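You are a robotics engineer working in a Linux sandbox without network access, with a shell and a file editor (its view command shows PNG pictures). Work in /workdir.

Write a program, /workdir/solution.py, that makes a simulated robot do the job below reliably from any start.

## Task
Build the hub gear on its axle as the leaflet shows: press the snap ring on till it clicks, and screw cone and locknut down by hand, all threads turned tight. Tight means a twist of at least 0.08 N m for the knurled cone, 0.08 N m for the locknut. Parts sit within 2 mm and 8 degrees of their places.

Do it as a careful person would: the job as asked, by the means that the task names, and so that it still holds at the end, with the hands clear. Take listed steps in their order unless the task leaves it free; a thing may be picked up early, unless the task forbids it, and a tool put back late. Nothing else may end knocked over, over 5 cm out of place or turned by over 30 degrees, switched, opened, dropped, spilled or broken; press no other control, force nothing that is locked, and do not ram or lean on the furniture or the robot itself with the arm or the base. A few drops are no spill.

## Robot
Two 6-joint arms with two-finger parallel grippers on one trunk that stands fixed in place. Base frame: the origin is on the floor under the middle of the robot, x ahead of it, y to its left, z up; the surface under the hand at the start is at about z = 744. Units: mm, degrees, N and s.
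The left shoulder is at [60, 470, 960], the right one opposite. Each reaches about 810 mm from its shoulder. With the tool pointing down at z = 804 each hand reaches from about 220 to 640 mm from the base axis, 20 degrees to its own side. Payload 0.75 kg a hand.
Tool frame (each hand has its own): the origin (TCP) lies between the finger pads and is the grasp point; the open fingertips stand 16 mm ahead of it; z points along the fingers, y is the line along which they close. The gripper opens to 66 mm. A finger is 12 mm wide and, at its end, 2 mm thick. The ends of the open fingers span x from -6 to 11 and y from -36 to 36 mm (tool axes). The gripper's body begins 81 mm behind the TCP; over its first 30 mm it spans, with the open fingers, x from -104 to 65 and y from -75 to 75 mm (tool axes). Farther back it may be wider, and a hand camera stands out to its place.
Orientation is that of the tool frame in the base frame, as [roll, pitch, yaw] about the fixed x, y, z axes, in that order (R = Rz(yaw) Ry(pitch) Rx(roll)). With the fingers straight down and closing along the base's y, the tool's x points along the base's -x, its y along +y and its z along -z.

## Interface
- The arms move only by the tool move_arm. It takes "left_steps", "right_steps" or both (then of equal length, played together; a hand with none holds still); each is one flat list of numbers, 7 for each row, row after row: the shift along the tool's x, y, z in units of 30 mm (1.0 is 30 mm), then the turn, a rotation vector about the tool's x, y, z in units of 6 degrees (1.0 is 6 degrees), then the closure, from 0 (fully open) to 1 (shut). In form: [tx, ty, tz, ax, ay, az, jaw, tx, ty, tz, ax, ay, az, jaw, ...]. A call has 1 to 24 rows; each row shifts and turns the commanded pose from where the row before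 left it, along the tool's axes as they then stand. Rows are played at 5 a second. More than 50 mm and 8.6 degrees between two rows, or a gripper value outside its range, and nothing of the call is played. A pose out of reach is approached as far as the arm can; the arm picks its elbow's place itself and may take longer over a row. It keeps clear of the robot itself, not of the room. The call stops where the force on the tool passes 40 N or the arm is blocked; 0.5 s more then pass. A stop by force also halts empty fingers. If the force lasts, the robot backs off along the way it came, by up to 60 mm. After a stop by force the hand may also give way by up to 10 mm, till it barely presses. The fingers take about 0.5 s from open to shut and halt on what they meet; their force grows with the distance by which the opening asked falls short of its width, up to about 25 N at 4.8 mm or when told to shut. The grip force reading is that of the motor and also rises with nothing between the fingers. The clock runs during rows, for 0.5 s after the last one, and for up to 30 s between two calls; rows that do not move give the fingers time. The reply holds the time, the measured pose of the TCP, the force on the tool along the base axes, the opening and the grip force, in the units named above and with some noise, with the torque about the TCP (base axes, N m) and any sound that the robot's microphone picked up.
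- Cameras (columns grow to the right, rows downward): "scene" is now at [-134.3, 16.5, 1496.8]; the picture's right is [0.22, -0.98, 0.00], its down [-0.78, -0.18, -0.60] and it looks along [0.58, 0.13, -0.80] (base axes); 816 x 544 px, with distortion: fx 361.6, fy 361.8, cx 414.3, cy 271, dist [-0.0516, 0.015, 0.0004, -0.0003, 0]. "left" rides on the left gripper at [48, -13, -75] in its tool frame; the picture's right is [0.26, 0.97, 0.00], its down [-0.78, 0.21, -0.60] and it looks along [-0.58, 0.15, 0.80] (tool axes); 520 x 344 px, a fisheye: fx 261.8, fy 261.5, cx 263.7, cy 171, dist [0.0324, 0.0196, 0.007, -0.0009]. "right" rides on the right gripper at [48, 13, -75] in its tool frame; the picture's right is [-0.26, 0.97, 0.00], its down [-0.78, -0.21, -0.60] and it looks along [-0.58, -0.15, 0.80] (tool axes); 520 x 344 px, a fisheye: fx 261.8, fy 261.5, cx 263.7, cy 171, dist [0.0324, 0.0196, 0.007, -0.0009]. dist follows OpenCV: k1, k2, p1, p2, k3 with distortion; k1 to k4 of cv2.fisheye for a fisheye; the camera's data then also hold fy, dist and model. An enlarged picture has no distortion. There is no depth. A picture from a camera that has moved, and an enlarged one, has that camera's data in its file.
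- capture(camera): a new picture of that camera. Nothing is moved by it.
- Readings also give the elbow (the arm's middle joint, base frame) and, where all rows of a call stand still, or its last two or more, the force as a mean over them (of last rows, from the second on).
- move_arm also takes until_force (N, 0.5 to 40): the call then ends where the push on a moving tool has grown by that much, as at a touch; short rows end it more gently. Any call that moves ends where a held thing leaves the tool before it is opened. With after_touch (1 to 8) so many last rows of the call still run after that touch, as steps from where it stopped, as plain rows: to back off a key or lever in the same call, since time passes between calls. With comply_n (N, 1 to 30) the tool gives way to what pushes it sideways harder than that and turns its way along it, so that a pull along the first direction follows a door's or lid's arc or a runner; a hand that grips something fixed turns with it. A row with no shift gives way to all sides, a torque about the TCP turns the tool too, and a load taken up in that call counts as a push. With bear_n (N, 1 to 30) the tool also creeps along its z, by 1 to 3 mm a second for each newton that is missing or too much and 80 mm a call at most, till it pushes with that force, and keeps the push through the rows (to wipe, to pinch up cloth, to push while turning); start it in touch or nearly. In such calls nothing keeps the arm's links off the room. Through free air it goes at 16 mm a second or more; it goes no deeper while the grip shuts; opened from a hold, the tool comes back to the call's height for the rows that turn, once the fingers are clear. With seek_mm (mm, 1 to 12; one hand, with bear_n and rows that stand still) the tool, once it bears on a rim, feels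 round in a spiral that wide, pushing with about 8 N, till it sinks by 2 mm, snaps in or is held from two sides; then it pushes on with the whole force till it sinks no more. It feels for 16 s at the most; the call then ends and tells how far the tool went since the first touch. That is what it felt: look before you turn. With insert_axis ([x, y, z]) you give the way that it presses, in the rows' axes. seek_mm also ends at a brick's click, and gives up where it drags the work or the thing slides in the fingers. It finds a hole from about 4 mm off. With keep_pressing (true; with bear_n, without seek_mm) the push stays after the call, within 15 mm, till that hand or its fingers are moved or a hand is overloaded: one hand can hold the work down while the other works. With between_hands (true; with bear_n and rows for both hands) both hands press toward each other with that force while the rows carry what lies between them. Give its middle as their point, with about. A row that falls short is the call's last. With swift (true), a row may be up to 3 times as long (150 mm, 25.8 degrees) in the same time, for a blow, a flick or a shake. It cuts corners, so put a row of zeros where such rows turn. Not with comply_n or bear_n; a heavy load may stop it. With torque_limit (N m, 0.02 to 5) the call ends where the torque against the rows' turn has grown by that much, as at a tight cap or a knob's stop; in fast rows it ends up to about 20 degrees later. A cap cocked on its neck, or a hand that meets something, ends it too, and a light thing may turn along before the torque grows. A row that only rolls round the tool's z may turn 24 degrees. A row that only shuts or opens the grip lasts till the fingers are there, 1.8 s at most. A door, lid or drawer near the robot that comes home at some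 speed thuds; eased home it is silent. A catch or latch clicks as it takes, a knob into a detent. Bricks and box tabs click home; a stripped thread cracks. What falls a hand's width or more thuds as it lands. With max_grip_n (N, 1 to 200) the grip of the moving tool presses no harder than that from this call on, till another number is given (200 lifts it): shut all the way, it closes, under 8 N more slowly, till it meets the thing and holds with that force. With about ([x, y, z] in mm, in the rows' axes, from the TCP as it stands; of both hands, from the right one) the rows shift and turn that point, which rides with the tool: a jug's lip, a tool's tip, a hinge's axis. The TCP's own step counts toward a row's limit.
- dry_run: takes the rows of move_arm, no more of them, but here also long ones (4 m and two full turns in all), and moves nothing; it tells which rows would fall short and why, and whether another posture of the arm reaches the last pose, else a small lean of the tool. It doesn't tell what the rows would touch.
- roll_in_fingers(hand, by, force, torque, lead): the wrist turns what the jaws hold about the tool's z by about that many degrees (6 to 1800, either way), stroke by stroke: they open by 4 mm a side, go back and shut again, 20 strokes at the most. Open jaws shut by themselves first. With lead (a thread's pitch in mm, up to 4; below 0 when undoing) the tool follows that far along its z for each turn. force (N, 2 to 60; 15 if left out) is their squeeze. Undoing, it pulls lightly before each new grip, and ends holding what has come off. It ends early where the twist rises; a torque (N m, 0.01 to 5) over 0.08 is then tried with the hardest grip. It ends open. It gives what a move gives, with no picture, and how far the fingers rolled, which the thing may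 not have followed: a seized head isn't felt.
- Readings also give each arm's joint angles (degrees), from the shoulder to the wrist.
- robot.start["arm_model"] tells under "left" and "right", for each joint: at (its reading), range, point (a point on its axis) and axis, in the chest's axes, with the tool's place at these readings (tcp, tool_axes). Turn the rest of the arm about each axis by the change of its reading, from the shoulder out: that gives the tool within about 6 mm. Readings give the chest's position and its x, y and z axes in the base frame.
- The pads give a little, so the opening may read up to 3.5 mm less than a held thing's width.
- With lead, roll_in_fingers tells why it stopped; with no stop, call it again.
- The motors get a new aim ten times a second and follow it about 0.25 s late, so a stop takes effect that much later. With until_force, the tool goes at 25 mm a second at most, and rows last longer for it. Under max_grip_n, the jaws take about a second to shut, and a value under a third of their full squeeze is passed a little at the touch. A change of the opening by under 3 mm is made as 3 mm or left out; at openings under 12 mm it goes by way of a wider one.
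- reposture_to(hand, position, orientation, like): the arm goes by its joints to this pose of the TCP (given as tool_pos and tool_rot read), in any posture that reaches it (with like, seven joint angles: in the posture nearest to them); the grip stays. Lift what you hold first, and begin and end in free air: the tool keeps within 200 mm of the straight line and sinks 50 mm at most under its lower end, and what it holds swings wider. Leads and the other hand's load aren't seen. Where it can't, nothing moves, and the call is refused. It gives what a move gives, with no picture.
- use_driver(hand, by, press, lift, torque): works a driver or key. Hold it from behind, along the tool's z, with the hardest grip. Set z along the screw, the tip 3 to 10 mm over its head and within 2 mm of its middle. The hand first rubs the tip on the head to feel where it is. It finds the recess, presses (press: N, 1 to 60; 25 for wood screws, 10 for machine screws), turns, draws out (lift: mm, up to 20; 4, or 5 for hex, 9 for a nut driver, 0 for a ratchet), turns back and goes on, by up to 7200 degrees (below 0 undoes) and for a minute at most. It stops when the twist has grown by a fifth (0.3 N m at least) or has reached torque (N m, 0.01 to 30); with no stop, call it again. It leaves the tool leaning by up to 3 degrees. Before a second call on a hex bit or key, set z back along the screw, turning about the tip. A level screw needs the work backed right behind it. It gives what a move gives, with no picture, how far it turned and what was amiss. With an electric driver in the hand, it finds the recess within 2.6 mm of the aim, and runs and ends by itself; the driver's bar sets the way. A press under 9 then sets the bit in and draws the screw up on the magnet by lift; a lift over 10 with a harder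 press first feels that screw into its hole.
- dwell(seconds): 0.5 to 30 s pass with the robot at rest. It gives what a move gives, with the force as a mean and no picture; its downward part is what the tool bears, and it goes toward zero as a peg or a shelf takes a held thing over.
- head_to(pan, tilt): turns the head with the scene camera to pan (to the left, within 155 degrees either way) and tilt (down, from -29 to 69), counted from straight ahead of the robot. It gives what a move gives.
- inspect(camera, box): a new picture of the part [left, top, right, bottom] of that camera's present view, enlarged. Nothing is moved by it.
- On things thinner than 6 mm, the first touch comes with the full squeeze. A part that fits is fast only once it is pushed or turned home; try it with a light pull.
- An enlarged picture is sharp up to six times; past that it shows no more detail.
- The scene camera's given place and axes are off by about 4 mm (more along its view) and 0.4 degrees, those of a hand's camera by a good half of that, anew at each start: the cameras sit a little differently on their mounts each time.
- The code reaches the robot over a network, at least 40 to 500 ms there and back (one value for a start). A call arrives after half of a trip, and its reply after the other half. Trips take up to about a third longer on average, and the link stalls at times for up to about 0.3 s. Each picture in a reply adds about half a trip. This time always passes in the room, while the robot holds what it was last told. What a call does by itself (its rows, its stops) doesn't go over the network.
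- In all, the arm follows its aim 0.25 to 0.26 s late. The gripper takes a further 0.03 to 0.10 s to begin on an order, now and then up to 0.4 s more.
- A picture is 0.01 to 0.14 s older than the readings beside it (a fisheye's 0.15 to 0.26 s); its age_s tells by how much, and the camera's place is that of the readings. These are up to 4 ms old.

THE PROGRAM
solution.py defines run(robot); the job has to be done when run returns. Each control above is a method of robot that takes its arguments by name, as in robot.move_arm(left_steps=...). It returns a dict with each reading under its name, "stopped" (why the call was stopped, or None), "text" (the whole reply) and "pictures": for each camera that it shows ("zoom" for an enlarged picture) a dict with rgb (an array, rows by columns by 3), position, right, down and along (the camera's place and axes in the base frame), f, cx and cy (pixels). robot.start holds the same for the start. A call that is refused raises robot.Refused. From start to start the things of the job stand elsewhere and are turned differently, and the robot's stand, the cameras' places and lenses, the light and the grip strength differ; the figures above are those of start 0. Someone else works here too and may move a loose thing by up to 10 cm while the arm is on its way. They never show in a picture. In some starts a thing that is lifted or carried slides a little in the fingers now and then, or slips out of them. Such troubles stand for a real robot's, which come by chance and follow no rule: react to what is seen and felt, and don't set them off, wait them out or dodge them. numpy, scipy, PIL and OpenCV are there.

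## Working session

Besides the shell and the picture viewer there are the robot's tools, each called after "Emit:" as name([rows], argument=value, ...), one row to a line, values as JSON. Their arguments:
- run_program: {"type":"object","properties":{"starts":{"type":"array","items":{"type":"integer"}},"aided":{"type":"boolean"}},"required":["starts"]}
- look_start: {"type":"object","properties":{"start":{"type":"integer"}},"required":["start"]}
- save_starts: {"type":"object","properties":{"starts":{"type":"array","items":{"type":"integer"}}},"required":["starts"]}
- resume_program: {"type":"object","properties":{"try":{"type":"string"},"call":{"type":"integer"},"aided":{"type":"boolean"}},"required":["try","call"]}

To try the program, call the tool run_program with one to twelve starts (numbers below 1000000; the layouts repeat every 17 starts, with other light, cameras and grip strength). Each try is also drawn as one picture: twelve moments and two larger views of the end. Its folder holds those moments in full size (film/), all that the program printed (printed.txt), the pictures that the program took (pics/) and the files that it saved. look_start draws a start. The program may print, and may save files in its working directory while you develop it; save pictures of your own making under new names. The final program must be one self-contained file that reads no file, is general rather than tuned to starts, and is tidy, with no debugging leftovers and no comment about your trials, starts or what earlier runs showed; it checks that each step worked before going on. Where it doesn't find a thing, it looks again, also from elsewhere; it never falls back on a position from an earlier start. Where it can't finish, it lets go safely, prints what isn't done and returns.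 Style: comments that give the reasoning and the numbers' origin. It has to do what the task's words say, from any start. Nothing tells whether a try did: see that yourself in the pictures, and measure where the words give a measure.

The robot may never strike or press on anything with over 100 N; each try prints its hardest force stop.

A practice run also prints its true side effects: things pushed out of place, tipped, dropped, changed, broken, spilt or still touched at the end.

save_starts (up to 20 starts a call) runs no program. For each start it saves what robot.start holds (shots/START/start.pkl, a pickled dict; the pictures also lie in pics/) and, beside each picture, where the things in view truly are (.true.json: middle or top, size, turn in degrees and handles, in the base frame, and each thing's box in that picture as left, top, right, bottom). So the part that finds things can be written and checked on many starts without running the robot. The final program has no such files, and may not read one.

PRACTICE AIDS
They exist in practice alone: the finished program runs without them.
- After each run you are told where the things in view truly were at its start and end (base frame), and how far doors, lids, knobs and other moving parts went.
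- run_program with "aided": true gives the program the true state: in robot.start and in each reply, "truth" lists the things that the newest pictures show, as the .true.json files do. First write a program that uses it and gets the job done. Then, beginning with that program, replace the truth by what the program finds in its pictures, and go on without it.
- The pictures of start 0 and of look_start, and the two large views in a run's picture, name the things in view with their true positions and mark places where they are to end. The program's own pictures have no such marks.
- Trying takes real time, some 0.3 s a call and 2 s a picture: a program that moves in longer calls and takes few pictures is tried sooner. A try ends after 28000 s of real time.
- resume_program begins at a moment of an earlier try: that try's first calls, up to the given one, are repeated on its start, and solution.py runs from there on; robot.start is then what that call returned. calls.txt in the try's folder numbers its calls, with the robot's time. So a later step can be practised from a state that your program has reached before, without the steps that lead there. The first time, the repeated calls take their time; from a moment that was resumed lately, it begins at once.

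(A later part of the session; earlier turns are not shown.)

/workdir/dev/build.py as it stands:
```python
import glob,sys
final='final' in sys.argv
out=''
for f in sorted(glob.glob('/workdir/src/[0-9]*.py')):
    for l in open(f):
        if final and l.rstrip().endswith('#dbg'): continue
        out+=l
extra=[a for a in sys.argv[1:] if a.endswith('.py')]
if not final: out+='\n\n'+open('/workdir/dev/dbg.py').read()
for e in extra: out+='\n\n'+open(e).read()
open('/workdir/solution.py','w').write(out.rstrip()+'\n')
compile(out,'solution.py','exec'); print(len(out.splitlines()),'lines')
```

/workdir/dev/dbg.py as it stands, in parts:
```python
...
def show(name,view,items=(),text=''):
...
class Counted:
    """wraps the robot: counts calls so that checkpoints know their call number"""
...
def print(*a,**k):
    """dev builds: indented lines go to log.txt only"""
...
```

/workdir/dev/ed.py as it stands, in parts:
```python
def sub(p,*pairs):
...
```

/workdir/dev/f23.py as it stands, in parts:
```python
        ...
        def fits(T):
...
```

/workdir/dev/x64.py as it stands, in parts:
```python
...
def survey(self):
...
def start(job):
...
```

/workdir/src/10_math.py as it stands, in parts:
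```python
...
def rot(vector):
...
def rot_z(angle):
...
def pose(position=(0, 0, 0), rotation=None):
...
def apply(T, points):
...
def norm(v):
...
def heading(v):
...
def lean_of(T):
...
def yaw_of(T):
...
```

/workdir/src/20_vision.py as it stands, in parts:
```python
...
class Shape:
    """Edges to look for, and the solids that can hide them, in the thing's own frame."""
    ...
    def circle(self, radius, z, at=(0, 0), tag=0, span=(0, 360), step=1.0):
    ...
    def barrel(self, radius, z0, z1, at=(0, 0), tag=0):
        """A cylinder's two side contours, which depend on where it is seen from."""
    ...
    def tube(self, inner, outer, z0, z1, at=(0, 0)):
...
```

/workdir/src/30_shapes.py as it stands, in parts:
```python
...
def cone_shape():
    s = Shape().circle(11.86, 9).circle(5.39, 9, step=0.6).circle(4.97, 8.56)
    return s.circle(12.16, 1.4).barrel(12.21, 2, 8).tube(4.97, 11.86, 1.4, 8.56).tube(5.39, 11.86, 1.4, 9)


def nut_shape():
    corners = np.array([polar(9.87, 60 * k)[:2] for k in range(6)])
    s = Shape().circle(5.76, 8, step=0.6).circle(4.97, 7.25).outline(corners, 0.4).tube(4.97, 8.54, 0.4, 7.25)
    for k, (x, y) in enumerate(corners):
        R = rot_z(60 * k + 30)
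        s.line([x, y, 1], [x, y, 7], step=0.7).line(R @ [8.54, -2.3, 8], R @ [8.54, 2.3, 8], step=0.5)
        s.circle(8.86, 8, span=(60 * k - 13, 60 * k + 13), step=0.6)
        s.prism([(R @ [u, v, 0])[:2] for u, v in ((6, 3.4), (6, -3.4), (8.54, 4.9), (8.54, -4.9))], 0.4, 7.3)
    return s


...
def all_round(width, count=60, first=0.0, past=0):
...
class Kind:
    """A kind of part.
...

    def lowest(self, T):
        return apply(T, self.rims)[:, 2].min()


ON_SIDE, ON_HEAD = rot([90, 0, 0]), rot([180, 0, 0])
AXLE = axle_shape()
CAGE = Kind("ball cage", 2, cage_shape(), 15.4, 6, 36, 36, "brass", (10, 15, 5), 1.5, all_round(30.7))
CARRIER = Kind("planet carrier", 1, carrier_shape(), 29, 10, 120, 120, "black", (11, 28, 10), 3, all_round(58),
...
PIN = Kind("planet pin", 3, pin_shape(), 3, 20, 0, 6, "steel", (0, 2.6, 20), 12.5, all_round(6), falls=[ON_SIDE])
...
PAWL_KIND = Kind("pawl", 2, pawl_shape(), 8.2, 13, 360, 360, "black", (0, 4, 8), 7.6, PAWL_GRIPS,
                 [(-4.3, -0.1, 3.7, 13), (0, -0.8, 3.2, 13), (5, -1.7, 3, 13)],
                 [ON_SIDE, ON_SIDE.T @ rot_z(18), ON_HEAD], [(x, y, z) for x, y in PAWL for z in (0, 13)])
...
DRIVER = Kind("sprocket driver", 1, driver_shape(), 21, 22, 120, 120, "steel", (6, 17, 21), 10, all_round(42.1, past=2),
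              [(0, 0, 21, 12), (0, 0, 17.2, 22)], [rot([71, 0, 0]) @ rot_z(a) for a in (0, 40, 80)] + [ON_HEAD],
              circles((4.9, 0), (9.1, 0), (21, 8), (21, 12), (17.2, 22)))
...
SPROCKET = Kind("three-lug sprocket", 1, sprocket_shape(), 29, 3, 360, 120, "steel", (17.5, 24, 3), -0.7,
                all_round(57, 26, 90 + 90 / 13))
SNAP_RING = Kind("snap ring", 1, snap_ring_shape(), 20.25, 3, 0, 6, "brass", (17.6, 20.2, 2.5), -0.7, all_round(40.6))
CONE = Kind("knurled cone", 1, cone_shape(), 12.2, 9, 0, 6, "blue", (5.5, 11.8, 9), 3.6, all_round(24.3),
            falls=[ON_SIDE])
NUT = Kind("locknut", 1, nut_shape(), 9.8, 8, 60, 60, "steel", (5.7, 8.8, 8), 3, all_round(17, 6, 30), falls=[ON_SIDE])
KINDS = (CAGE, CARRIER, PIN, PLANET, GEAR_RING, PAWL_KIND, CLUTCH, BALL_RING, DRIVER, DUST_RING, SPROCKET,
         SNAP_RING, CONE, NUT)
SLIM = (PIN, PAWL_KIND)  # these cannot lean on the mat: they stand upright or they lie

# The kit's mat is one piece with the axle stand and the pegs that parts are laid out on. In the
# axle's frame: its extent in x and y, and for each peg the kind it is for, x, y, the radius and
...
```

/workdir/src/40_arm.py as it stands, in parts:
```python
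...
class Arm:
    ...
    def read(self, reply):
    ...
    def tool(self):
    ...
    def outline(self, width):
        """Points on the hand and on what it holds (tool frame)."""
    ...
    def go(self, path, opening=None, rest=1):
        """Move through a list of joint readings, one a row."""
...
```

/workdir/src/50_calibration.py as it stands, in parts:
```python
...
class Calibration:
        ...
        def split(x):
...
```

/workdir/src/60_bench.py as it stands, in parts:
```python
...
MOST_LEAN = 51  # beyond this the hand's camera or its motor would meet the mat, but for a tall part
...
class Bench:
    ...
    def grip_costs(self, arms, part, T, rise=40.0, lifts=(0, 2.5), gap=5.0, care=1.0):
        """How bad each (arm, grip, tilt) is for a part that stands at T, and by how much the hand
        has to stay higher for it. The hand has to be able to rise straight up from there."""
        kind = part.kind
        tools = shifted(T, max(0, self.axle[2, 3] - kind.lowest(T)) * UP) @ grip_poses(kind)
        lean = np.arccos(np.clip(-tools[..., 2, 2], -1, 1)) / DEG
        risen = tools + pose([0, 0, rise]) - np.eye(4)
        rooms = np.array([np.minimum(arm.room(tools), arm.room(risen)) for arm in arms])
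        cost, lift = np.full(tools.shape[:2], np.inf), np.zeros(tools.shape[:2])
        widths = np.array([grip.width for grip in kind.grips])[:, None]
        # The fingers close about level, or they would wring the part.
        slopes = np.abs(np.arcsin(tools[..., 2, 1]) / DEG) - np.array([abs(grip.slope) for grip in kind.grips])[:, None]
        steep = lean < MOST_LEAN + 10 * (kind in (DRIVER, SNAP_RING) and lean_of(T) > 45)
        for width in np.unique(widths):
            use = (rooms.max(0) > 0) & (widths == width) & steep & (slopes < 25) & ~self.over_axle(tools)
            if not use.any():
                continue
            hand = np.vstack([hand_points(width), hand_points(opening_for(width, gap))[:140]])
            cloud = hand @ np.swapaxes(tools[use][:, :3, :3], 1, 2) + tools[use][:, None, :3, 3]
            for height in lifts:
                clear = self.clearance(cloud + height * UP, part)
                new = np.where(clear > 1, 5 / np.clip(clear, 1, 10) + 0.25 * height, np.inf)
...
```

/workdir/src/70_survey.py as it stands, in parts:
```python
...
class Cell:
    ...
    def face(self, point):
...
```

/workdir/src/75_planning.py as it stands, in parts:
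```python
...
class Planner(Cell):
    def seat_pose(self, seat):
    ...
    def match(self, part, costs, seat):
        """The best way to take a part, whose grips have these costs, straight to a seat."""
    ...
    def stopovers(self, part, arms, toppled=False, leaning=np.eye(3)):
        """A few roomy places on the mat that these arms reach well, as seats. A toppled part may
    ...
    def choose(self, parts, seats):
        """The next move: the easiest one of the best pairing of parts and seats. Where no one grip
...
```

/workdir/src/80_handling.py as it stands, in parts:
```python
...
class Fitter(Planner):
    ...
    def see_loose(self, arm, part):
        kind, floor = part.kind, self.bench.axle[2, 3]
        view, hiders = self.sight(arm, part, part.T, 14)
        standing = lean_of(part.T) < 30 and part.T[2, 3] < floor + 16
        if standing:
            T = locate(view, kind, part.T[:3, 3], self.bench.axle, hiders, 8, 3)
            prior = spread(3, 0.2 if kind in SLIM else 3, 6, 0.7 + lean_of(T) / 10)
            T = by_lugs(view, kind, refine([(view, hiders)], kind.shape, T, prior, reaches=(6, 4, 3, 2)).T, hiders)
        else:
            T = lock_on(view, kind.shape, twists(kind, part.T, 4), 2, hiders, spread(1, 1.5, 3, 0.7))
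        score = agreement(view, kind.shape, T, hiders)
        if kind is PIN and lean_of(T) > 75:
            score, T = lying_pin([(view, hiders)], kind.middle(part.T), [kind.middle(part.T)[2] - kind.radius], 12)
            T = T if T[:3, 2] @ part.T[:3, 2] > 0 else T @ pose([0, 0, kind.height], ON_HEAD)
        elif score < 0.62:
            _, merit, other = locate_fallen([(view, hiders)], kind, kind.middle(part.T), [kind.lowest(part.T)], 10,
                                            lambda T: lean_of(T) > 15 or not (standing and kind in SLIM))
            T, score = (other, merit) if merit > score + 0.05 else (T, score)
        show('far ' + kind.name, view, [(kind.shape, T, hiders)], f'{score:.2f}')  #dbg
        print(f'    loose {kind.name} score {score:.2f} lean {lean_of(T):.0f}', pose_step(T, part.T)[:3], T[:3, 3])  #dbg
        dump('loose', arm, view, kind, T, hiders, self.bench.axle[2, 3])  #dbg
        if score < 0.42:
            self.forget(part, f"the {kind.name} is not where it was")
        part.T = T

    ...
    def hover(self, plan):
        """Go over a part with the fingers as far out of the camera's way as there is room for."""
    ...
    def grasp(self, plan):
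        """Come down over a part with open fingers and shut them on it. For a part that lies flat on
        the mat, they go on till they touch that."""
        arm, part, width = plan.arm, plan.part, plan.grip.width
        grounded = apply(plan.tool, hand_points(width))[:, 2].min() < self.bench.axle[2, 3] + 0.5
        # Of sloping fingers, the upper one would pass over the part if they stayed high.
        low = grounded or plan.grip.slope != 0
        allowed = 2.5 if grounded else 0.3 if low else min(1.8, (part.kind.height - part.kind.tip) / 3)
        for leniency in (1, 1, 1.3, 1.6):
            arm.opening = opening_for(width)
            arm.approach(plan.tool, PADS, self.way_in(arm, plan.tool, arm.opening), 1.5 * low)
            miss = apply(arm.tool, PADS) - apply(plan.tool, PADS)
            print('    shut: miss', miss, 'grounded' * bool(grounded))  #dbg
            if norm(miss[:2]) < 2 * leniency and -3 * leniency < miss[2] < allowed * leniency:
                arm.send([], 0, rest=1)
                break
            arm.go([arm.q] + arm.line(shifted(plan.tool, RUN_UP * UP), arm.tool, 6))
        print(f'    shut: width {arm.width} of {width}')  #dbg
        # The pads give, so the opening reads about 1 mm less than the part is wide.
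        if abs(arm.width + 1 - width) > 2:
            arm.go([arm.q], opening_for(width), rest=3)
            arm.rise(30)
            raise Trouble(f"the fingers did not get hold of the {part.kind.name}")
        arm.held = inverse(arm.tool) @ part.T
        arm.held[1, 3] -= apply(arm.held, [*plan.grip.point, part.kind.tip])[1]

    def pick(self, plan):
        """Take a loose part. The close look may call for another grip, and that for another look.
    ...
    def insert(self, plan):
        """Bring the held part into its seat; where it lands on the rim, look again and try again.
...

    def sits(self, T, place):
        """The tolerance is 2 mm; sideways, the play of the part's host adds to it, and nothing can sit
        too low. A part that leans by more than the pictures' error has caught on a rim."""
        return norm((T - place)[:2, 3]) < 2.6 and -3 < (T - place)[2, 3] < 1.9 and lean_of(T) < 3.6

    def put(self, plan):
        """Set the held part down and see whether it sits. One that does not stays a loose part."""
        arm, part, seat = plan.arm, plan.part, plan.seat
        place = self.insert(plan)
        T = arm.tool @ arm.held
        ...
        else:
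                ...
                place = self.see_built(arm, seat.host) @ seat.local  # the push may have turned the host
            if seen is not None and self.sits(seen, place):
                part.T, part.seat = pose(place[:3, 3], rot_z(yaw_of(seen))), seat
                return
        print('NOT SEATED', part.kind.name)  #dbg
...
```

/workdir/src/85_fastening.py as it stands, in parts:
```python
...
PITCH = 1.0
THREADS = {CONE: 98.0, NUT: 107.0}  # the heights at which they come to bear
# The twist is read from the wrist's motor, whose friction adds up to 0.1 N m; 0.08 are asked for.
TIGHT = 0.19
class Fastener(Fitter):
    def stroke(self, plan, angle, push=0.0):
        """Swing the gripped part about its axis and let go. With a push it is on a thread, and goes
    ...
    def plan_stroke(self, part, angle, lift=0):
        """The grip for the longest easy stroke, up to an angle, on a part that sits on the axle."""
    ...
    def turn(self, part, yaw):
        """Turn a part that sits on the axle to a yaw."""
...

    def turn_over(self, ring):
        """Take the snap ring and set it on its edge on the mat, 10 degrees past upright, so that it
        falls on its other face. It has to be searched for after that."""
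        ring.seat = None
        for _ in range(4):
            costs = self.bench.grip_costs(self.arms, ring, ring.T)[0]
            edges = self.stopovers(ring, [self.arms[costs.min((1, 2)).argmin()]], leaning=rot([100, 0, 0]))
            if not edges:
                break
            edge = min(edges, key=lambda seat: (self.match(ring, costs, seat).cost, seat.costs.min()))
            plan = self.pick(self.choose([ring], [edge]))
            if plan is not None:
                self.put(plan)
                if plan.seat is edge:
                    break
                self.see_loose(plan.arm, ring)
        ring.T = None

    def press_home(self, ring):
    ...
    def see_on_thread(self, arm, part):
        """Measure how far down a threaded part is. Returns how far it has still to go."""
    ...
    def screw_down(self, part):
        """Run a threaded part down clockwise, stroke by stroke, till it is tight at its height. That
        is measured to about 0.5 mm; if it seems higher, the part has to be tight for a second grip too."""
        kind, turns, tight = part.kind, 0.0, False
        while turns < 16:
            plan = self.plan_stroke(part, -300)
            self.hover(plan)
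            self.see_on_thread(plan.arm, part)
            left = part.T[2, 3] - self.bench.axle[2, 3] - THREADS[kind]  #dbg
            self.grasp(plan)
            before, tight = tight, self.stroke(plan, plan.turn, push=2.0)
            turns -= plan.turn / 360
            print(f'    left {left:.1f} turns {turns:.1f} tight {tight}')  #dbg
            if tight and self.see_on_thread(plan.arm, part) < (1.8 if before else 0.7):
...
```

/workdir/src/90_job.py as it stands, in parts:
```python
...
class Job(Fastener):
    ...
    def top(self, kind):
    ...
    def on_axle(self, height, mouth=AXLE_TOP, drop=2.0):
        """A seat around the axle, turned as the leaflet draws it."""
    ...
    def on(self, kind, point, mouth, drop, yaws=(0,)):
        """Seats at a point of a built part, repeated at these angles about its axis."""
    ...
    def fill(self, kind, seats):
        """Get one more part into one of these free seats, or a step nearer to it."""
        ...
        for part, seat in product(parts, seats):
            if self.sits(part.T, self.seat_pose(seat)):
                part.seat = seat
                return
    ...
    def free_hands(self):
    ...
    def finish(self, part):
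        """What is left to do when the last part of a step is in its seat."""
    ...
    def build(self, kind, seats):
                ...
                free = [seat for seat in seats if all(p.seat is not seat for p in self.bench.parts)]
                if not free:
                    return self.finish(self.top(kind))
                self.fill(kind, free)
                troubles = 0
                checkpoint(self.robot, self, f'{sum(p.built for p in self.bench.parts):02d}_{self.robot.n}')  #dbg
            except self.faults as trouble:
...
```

View /workdir/m0.jpg

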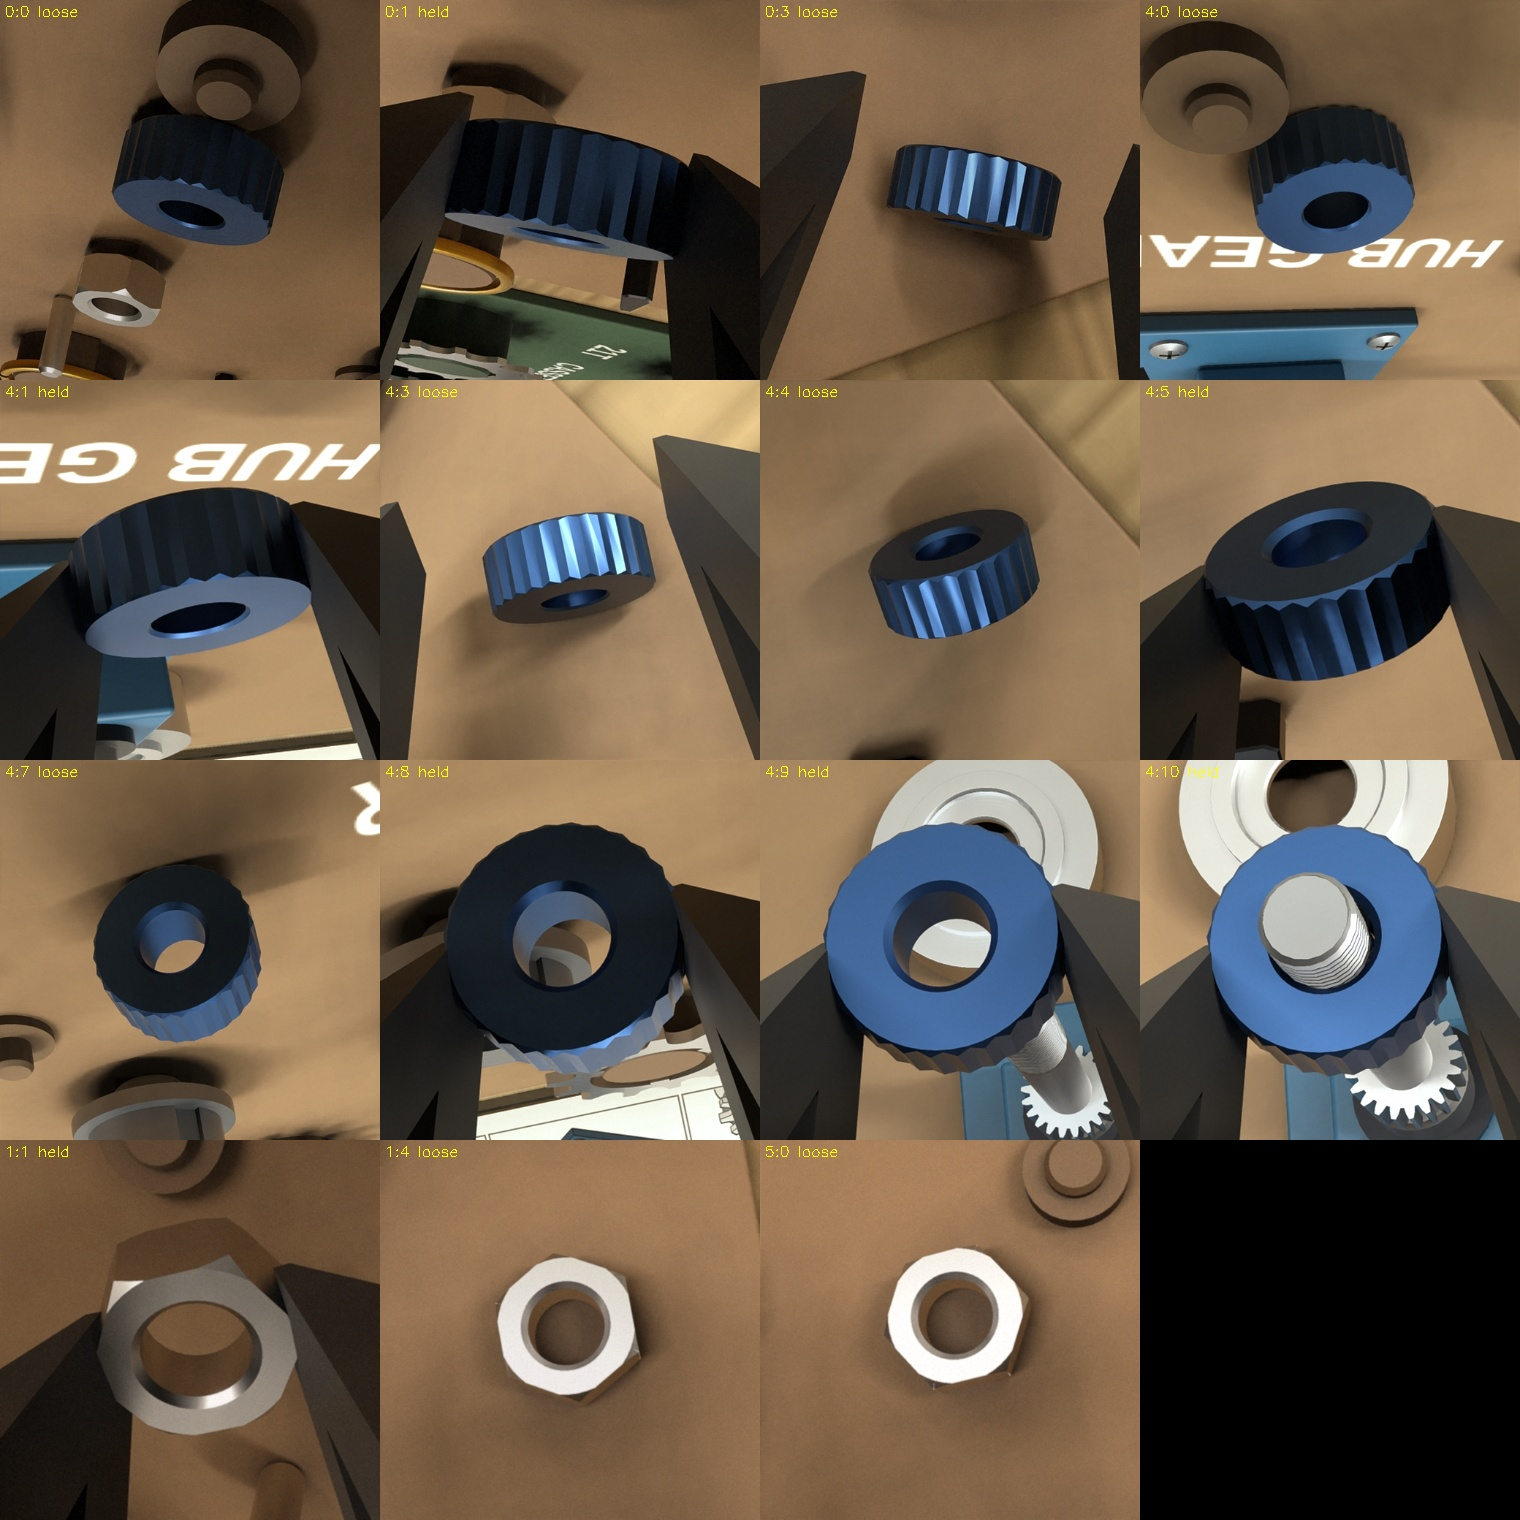

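```bash
cd /workdir; python3 - <<'E'
import glob,re,collections
c=collections.Counter(); n=0; per=collections.Counter()
for d in sorted(glob.glob('runs/0[3-6]*_start*')):
    try: L=open(d+'/log.txt').read().split('\n')
    except: continue
    full=any('pick locknut' in l for l in L) and any('pick ball cage' in l for l in L)
    if not full: continue
    n+=1; last=None; k=0
    for i,l in enumerate(L):
        if m:=re.match(r'  pick (.*) (left|right) cost',l): last=m[1]
        if l.startswith('Trouble') and ('left the tool' in l or 'slipped out' in l):
            c[last]+=1; k+=1
            ex=[x for x in L[i:i+30] if 'examine' in x or 'loose' in x]
            print(d[5:],last,'|',[x.strip()[:95] for x in ex if last in x][:1])
    per[k]+=1
print(n,c,per)
E
```

```text
047_start30 knurled cone | ["examine [316.89 -20.63 750.18] [('knurled cone', 0.74, 106, 1)]"]
049_start31 locknut | []
049_start31 locknut | []
049_start41 locknut | []
052_start42 ball ring | ["examine [521.35 -76.06 754.93] [('ball ring', 575, np.float64(0.75), 0, array([522., -76., 754."]
052_start42 locknut | []
053_start55 three-lug sprocket | ["examine [ 461.95 -139.79  747.5 ] [('three-lug sprocket', 574, np.float64(0.92), 0, array([ 462"]
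053_start61 locknut | ["examine [ 411.26 -276.18  749.59] [('locknut', 275, np.float64(0.74), 2, array([ 412., -276.,  "]
057_start67 ball ring | ["examine [543.16   1.94 754.26] [('ball ring', 540, np.float64(0.72), 1, array([543.,   1., 752."]
057_start70 planet carrier | ["examine [456.03  39.23 754.64] [('planet carrier', 436, np.float64(0.9), 0, array([456.,  40., "]
057_start73 ball cage | ["examine [485.82 -75.67 824.34] [('ball cage', 623, np.float64(0.72), 15, array([485., -78., 831"]
060_start101 three-lug sprocket | ["examine [ 506.26 -141.67  751.64] [('three-lug sprocket', 468, np.float64(0.8), 10, array([ 507"]
060_start107 bronze clutch | ["examine [485.81 -75.62 820.09] [('bronze clutch', 281, np.float64(0.53), 2, array([486., -75., "]
060_start108 ball ring | ["examine [526.49 118.49 755.28] [('ball ring', 518, np.float64(0.72), 0, array([527., 118., 755."]
060_start109 three-lug sprocket | ["examine [586.03 -70.67 749.43] [('three-lug sprocket', 544, np.float64(0.87), 20, array([578., "]
062_start115 locknut | []
062_start118 dust ring | ["examine [ 481.15 -143.57  746.5 ] [('dust ring', 318, np.float64(0.81), 1, array([ 482., -144.,"]
062_start118 knurled cone | ["examine [432.72 -35.08 843.27] [('knurled cone', 352, np.float64(0.83), 20, array([427., -55., "]
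064_start0 snap ring | ["examine [382.76  68.7  843.57] [('snap ring', 522, np.float64(0.74), 1, array([383.,  69., 841."]
064_start15 bronze clutch | ["examine [364.11  44.12 751.82] [('bronze clutch', 284, np.float64(0.67), 0, array([365.,  44., "]
064_start15 snap ring | ["examine [428.6  -32.35 843.9 ] [('snap ring', 359, np.float64(0.61), 1, array([427., -31., 842."]
94 Counter({'locknut': 6, 'ball ring': 3, 'three-lug sprocket': 3, 'knurled cone': 2, 'bronze clutch': 2, 'snap ring': 2, 'planet carrier': 1, 'ball cage': 1, 'dust ring': 1}) Counter({0: 77, 1: 13, 2: 4})
```

```bash
cd /workdir; cat > /tmp/v.py <<'E'
import pickle,cv2,numpy as np,sys
sys.path.insert(0,'/workdir'); import solution as S
def load(p):
    out=[]
    with open(p,'rb') as f:
        while True:
            try: out.append(pickle.load(f))
            except EOFError: return out
for s in (1,5):
    for i,d in enumerate(load(f'/workdir/runs/065_start{s}/fits.pkl')):
        y=d['T'][:3,:3].T@d['tool'][:3,1]
        print(s,i,d['tag'],'closing dir in nut frame',round(S.heading(y)),d['width'],'x axis z',d['T'][2,0].round(2))
E
python3 /tmp/v.py; python3 dev/mont.py m0.jpg 3 500 runs/065_start1/dbg/028* runs/065_start1/dbg/033* runs/065_start5/dbg/029*
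```

```text
1 0 loose closing dir in nut frame 122 66.0 x axis z -0.14
1 1 held closing dir in nut frame 120 15.9 x axis z -0.15
1 2 held closing dir in nut frame 120 15.9 x axis z -0.0
1 3 loose closing dir in nut frame -151 65.9 x axis z -0.0
1 4 loose closing dir in nut frame -89 65.9 x axis z 0.0
1 5 loose closing dir in nut frame -121 65.9 x axis z 0.0
1 6 held closing dir in nut frame -120 15.9 x axis z 0.0
1 7 held closing dir in nut frame -120 15.9 x axis z -0.87
1 8 loose closing dir in nut frame 151 23.0 x axis z 0.49
5 0 loose closing dir in nut frame -121 66.1 x axis z 0.02
5 1 held closing dir in nut frame -121 16.0 x axis z -0.0
5 2 held closing dir in nut frame -120 16.0 x axis z -0.87
5 3 loose closing dir in nut frame 150 23.2 x axis z 0.49
```

View /workdir/m0.jpg

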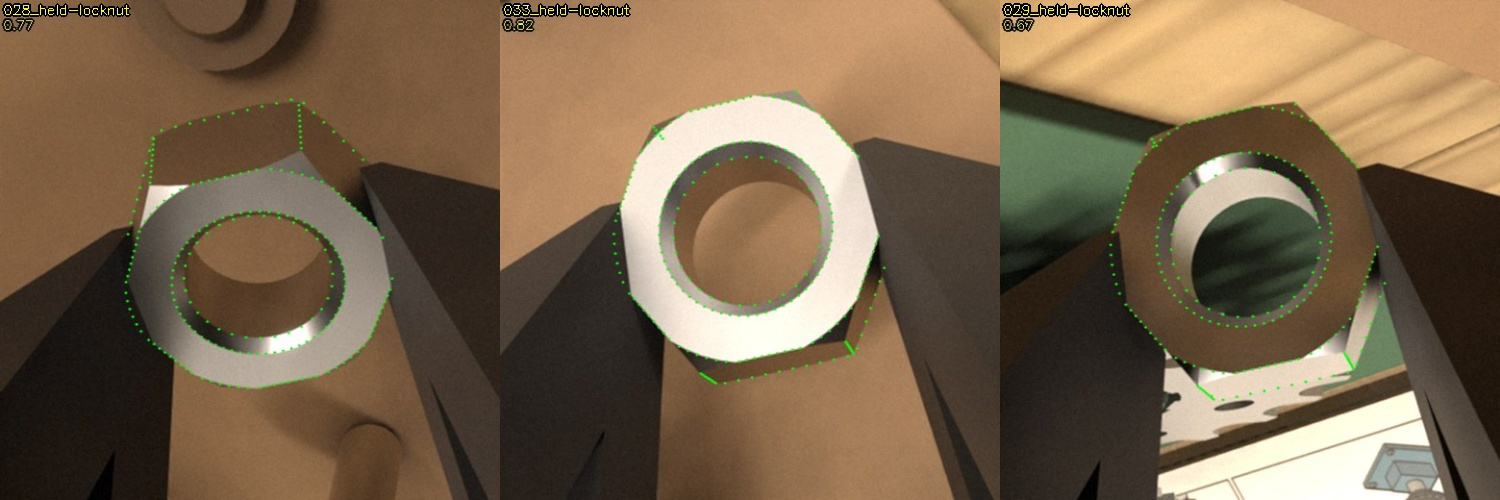

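```bash
cd /workdir; python3 - <<'E'
import glob,re,collections
H=collections.Counter(); F=[]
for d in sorted(glob.glob('runs/06[024]*_start*')):
    L=open(d+'/log.txt').read().split('\n'); idle=0; last=0
    for l in L:
        if m:=re.match(r'    left (\S+) turns (\S+) tight (\S+)',l):
            left,t=float(m[1]),float(m[2])
            if t<last: H[round(idle*2)/2]+=1; idle=0; last=0; F.append(left)
            if left<1.2 and m[3]!='True': idle+=t-last
            last=t
    H[round(idle*2)/2]+=1
print(sorted(H.items()),min(F),max(F))
E
grep -h -B3 -A3 "check knurled\|check locknut" runs/064_start3/log.txt | grep "check\|left" | head -40
```

```text
[(0.0, 27), (0.5, 14), (1.0, 21), (1.5, 10), (2.0, 1)] -0.8 6.6
    check knurled cone score 0.74 [0.24 0.27 0.75 0.04 0.19 0.  ]
== checkpoint 19_1166 call 1166
    check knurled cone score 0.73 [-0.15 -0.31  0.94  0.31  0.39 -0.  ]
    left 4.2 turns 0.8 tight False
    check knurled cone score 0.77 [-0.29 -0.38  2.6   0.7  -0.35  0.01]
    left 3.8 turns 1.7 tight False
    check knurled cone score 0.80 [-0.08 -0.4   2.2   0.1  -0.34 -0.  ]
    check knurled cone score 0.76 [-0.11 -0.51  2.91 -0.06 -0.21 -0.  ]
    left 2.9 turns 0.8 tight False
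    check knurled cone score 0.79 [-0.04 -0.51  2.3   0.09 -0.34 -0.  ]
    left 2.2 turns 1.7 tight False
    check knurled cone score 0.78 [-0.04 -0.55  2.04  0.05 -0.3  -0.  ]
    left 1.3 turns 2.5 tight False
    check knurled cone score 0.75 [-0.15 -0.39  1.52  0.64  0.22  0.  ]
    left 0.5 turns 3.3 tight False
    check knurled cone score 0.75 [-0.16 -0.47  0.61  0.56 -0.05  0.  ]
    left -0.4 turns 4.2 tight True
    check knurled cone score 0.73 [-0.23 -0.64  0.8  -0.11 -0.01  0.  ]
    check locknut score 0.87 [ 0.11  0.2   1.96  0.57 -0.05 -0.07]
== checkpoint 20_1487 call 1487
    check locknut score 0.73 [-0.1  -0.52  2.98 -0.11 -0.28  0.52]
    left 6.2 turns 0.5 tight False
    check locknut score 0.80 [-0.08 -0.46  2.58 -0.17  0.13  0.33]
    left 5.7 turns 1.0 tight False
    check locknut score 0.79 [-0.39 -0.57  2.42 -0.13  0.08 -0.89]
    left 5.2 turns 1.5 tight False
    check locknut score 0.78 [-0.35 -0.68  2.32  0.01  0.    0.16]
    left 4.5 turns 2.0 tight False
    check locknut score 0.80 [-0.18 -0.54  2.54 -0.17  0.01  0.47]
    left 4.0 turns 2.5 tight False
    check locknut score 0.78 [-0.19 -0.72  2.72 -0.21 -0.08 -0.01]
    left 3.7 turns 3.0 tight False
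    check locknut score 0.80 [-0.07 -0.38  2.41 -0.19 -0.22  0.1 ]
    left 3.1 turns 3.5 tight False
    check locknut score 0.82 [ 0.74 -0.14  1.57  0.11 -0.67 -0.71]
    left 1.7 turns 4.2 tight False
    check locknut score 0.84 [ 0.15 -0.73  3.31  0.05 -0.59 -0.19]
    left 2.3 turns 4.8 tight False
    check locknut score 0.79 [ 0.08 -0.65  2.01  0.22 -0.58  0.63]
    left 1.3 turns 5.5 tight False
```

```bash
cd /workdir; python3 - <<'E'
exec(open('/workdir/dev/ed.py').read())
sub('30_shapes.py',
('''    s = Shape().circle(11.86, 9).circle(5.39, 9, step=0.6).circle(4.97, 8.56)
    return s.circle(12.16, 1.4).barrel(12.21, 2, 8).tube(4.97, 11.86, 1.4, 8.56).tube(5.39, 11.86, 1.4, 9)
''','''    s = Shape().circle(11.86, 9).circle(5.39, 9, step=0.6).circle(4.97, 8.56).circle(12.16, 1.4).barrel(12.21, 2, 8)
    s.circle(11.6, 0).circle(5.7, 0, step=0.6)
    return s.tube(4.97, 11.86, 0.75, 8.56).tube(5.39, 11.86, 1.4, 9).tube(5.5, 11.86, 0, 1.4)
'''),
('''    s = Shape().circle(5.76, 8, step=0.6).circle(4.97, 7.25).outline(corners, 0.4).tube(4.97, 8.54, 0.4, 7.25)
''','''    s = Shape().circle(5.76, 8, step=0.6).circle(4.97, 7.25).circle(5.76, 0, step=0.6).outline(corners, 0.4)
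    s.tube(4.97, 8.54, 0.4, 7.25)
'''),
('''NUT = Kind("locknut", 1, nut_shape(), 9.8, 8, 60, 60, "steel", (5.7, 8.8, 8), 3, all_round(17, 6, 30), falls=[ON_SIDE])
''','''# The faces that the nut is held by, and that it can lie on, are 30 degrees from the flats that show.
NUT = Kind("locknut", 1, nut_shape(), 9.8, 8, 60, 60, "steel", (5.7, 8.8, 8), 3, all_round(17, 6, 30),
           falls=[ON_SIDE @ rot_z(30)])
'''),
('''SLIM = (PIN, PAWL_KIND)  # these cannot lean on the mat: they stand upright or they lie
''','''SLIM = (PIN, PAWL_KIND)  # these cannot lean on the mat: they stand upright or they lie
THREADS = {CONE: 98.0, NUT: 107.0}  # the heights at which they come to bear
'''),
('''    def lowest(self, T):
        return apply(T, self.rims)[:, 2].min()
''','''    def lowest(self, T):
        return apply(T, self.rims)[:, 2].min()

    def reversed(self, T):
        """The same place, with the other face counted as the top."""
        return T @ pose([0, 0, self.height], ON_HEAD)
'''))
sub('60_bench.py',
('''        # The fingers close about level, or they would wring the part.
''','''        # The fingers close about level, or they would wring the part. On a lying nut they slope by 30 degrees.
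'''),
('''        steep = lean < MOST_LEAN + 10 * (kind in (DRIVER, SNAP_RING) and lean_of(T) > 45)
''','''        slopes -= 12 * (kind is NUT and lean_of(T) > 45)
        steep = lean < MOST_LEAN + 10 * (kind in (DRIVER, SNAP_RING, NUT) and lean_of(T) > 45)
'''))
sub('80_handling.py',
('''            T = T if T[:3, 2] @ part.T[:3, 2] > 0 else T @ pose([0, 0, kind.height], ON_HEAD)
''',''),
('''            T, score = (other, merit) if merit > score + 0.05 else (T, score)
''','''            T, score = (other, merit) if merit > score + 0.05 else (T, score)
        # These look alike from both ends, so the end that has counted as the top still does.
        if kind in (PIN, CONE, NUT) and lean_of(T) > 75 and T[:3, 2] @ part.T[:3, 2] < 0:
            T = kind.reversed(T)
'''),
('''        low = grounded or plan.grip.slope != 0
''','''        low = grounded or plan.grip.slope != 0 or abs(plan.tool[2, 1]) > 0.43
'''),
('''    def sits(self, T, place):
        """The tolerance is 2 mm; sideways, the play of the part's host adds to it, and nothing can sit
        too low. A part that leans by more than the pictures' error has caught on a rim."""
        return norm((T - place)[:2, 3]) < 2.6 and -3 < (T - place)[2, 3] < 1.9 and lean_of(T) < 3.6
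''','''    def sits(self, kind, T, place):
        """The tolerance is 2 mm; sideways, the play of the part's host adds to it, and nothing can sit
        too low, though a threaded part has 6 mm to go. A part that leans by more than the pictures'
        error has caught on a rim."""
        deepest = 3 + 6 * (kind in THREADS)
        return norm((T - place)[:2, 3]) < 2.6 and -deepest < (T - place)[2, 3] < 1.9 and lean_of(T) < 3.6
'''),
('''            if seen is not None and self.sits(seen, place):
                part.T, part.seat = pose(place[:3, 3], rot_z(yaw_of(seen))), seat
''','''            if seen is not None and self.sits(part.kind, seen, place):
                part.T, part.seat = pose(place[:3, 3], rot_z(yaw_of(seen))), seat
'''))
sub('85_fastening.py',
('''THREADS = {CONE: 98.0, NUT: 107.0}  # the heights at which they come to bear
''',''),
('''    def turn_over(self, ring):
        """Take the snap ring and set it on its edge on the mat, 10 degrees past upright, so that it
        falls on its other face. It has to be searched for after that."""
        ring.seat = None
        for _ in range(4):
            costs = self.bench.grip_costs(self.arms, ring, ring.T)[0]
            edges = self.stopovers(ring, [self.arms[costs.min((1, 2)).argmin()]], leaning=rot([100, 0, 0]))
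            if not edges:
                break
            edge = min(edges, key=lambda seat: (self.match(ring, costs, seat).cost, seat.costs.min()))
            plan = self.pick(self.choose([ring], [edge]))
            if plan is not None:
                self.put(plan)
                if plan.seat is edge:
                    break
                self.see_loose(plan.arm, ring)
        ring.T = None
''','''    def turn_over(self, part):
        """Take a part that is upside down off the axle and set it on its edge on the mat. A threaded
        part stays standing so, and its other face counts as the top from then on. The snap ring is let
        go 10 degrees past upright, so that it falls on its other face; it has to be searched for then."""
        kind, part.seat = part.kind, None
        leaning = kind.falls[0] if kind in THREADS else rot([100, 0, 0])
        for _ in range(4):
            costs = self.bench.grip_costs(self.arms, part, part.T)[0]
            edges = self.stopovers(part, [self.arms[costs.min((1, 2)).argmin()]], leaning=leaning)
            if not edges:
                break
            edge = min(edges, key=lambda seat: (self.match(part, costs, seat).cost, seat.costs.min()))
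            plan = self.pick(self.choose([part], [edge]))
            if plan is not None:
                self.put(plan)
                if plan.seat is edge:
                    break
                self.see_loose(plan.arm, part)
        part.T = kind.reversed(part.T) if kind in THREADS else None
'''),
('''        is measured to about 0.5 mm; if it seems higher, the part has to be tight for a second grip too."""
        kind, turns, tight = part.kind, 0.0, False
        while turns < 16:
            plan = self.plan_stroke(part, -300)
            self.hover(plan)
            self.see_on_thread(plan.arm, part)
            left = part.T[2, 3] - self.bench.axle[2, 3] - THREADS[kind]  #dbg
''','''        is measured to about 0.5 mm; if it seems higher, the part has to be tight for a second grip too.
        One that is down and still spins has slid past the thread, as it does when it is upside down."""
        kind, turns, idle, tight = part.kind, 0.0, 0.0, False
        while turns < 16:
            plan = self.plan_stroke(part, -300)
            self.hover(plan)
            left = self.see_on_thread(plan.arm, part)
            if idle > 3.5:
                return self.turn_over(part)
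'''),
('''            turns -= plan.turn / 360
''','''            turns, idle = turns - plan.turn / 360, idle - plan.turn / 360 * (left < 1.2 and not tight)
'''))
sub('90_job.py',
('''            if self.sits(part.T, self.seat_pose(seat)):
''','''            if self.sits(kind, part.T, self.seat_pose(seat)):
'''),
('''                if not free:
                    return self.finish(self.top(kind))
                self.fill(kind, free)
                troubles = 0
''','''                if free:
                    self.fill(kind, free)
                else:
                    part = self.top(kind)
                    self.finish(part)
                    if part.built:  # or else it has been taken off again, to be turned over
                        return
                troubles = 0
'''))
E
grep -n "sits(" src/*; cat > dev/x66.py <<'E'
_build=Job.build
def build(job,kind,seats):
    s=int(os.getcwd().split('start')[-1])
    if kind is SNAP_RING and s%2==0:
        sp=job.top(SPROCKET); job.turn(sp,yaw_of(sp.T)+(12 if s%4 else -12)); print('RESULT hub twisted')
    if kind is (CONE,NUT)[s%3>0]:
        part=[p for p in job.bench.parts if p.kind is kind][0]
        try: job.turn_over(part); print('RESULT flipped',kind.name,round(lean_of(part.T)))
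        except Trouble as t:
            print('Trouble: (harness) '+str(t)); job.free_hands(); job.survey()
    _build(job,kind,seats)
Job.build=build
_to=Fastener.turn_over
def turn_over(self,part):
    print('RESULT turn_over',part.kind.name); _to(self,part)
Fastener.turn_over=turn_over
E
python3 dev/build.py dev/x66.py
```

```text
src/80_handling.py:264:    def sits(self, kind, T, place):
src/80_handling.py:291:            if seen is not None and self.sits(part.kind, seen, place):
src/90_job.py:59:            if self.sits(kind, part.T, self.seat_pose(seat)):
2661 lines
```

```bash
cd /workdir; cat > dev/x67.py <<'E'
def run(robot):
    robot=Counted(robot); job=Job(robot)
    job.start()
    s=int(os.getcwd().split('start')[-1])
    kind=(CONE,NUT)[s%3>0]
    part=[p for p in job.bench.parts if p.kind is kind][0]
    def upright():
        moves=0
        for _ in range(8):
            if lean_of(part.T)<20: return moves
            costs=job.bench.grip_costs(job.arms,part,part.T)[0]
            stops=job.stopovers(part,[job.arms[costs.min((1,2)).argmin()]])
            stop=min(stops,key=lambda seat:(job.match(part,costs,seat).cost,seat.costs.min()))
            plan=job.pick(job.choose([part],[stop]))
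            if plan is not None: job.put(plan); moves+=1
    try:
        job.turn_over(part); a=upright(); job.turn_over(part)
        seats=job.on_axle(104) if kind is CONE else job.on_axle(113,drop=0)
        for b in range(8):
            if part.built: break
            job.fill(kind,seats)
        hs=[]
        for _ in range(2):
            plan=job.plan_stroke(part,-300); job.hover(plan)
            hs.append(round(job.see_on_thread(plan.arm,part),1))
            job.grasp(plan); t=job.stroke(plan,plan.turn,push=2.0); hs.append(f'({plan.turn:.0f}{"T" if t else ""})')
        hs.append(round(job.see_on_thread(plan.arm,part),1))
        print('RESULT',kind.name,'moves',a,b,*hs)
    except Trouble as t: print('Trouble: '+str(t))
    job.free_hands()
E
python3 dev/build.py dev/x67.py
```

```text
2675 lines
```

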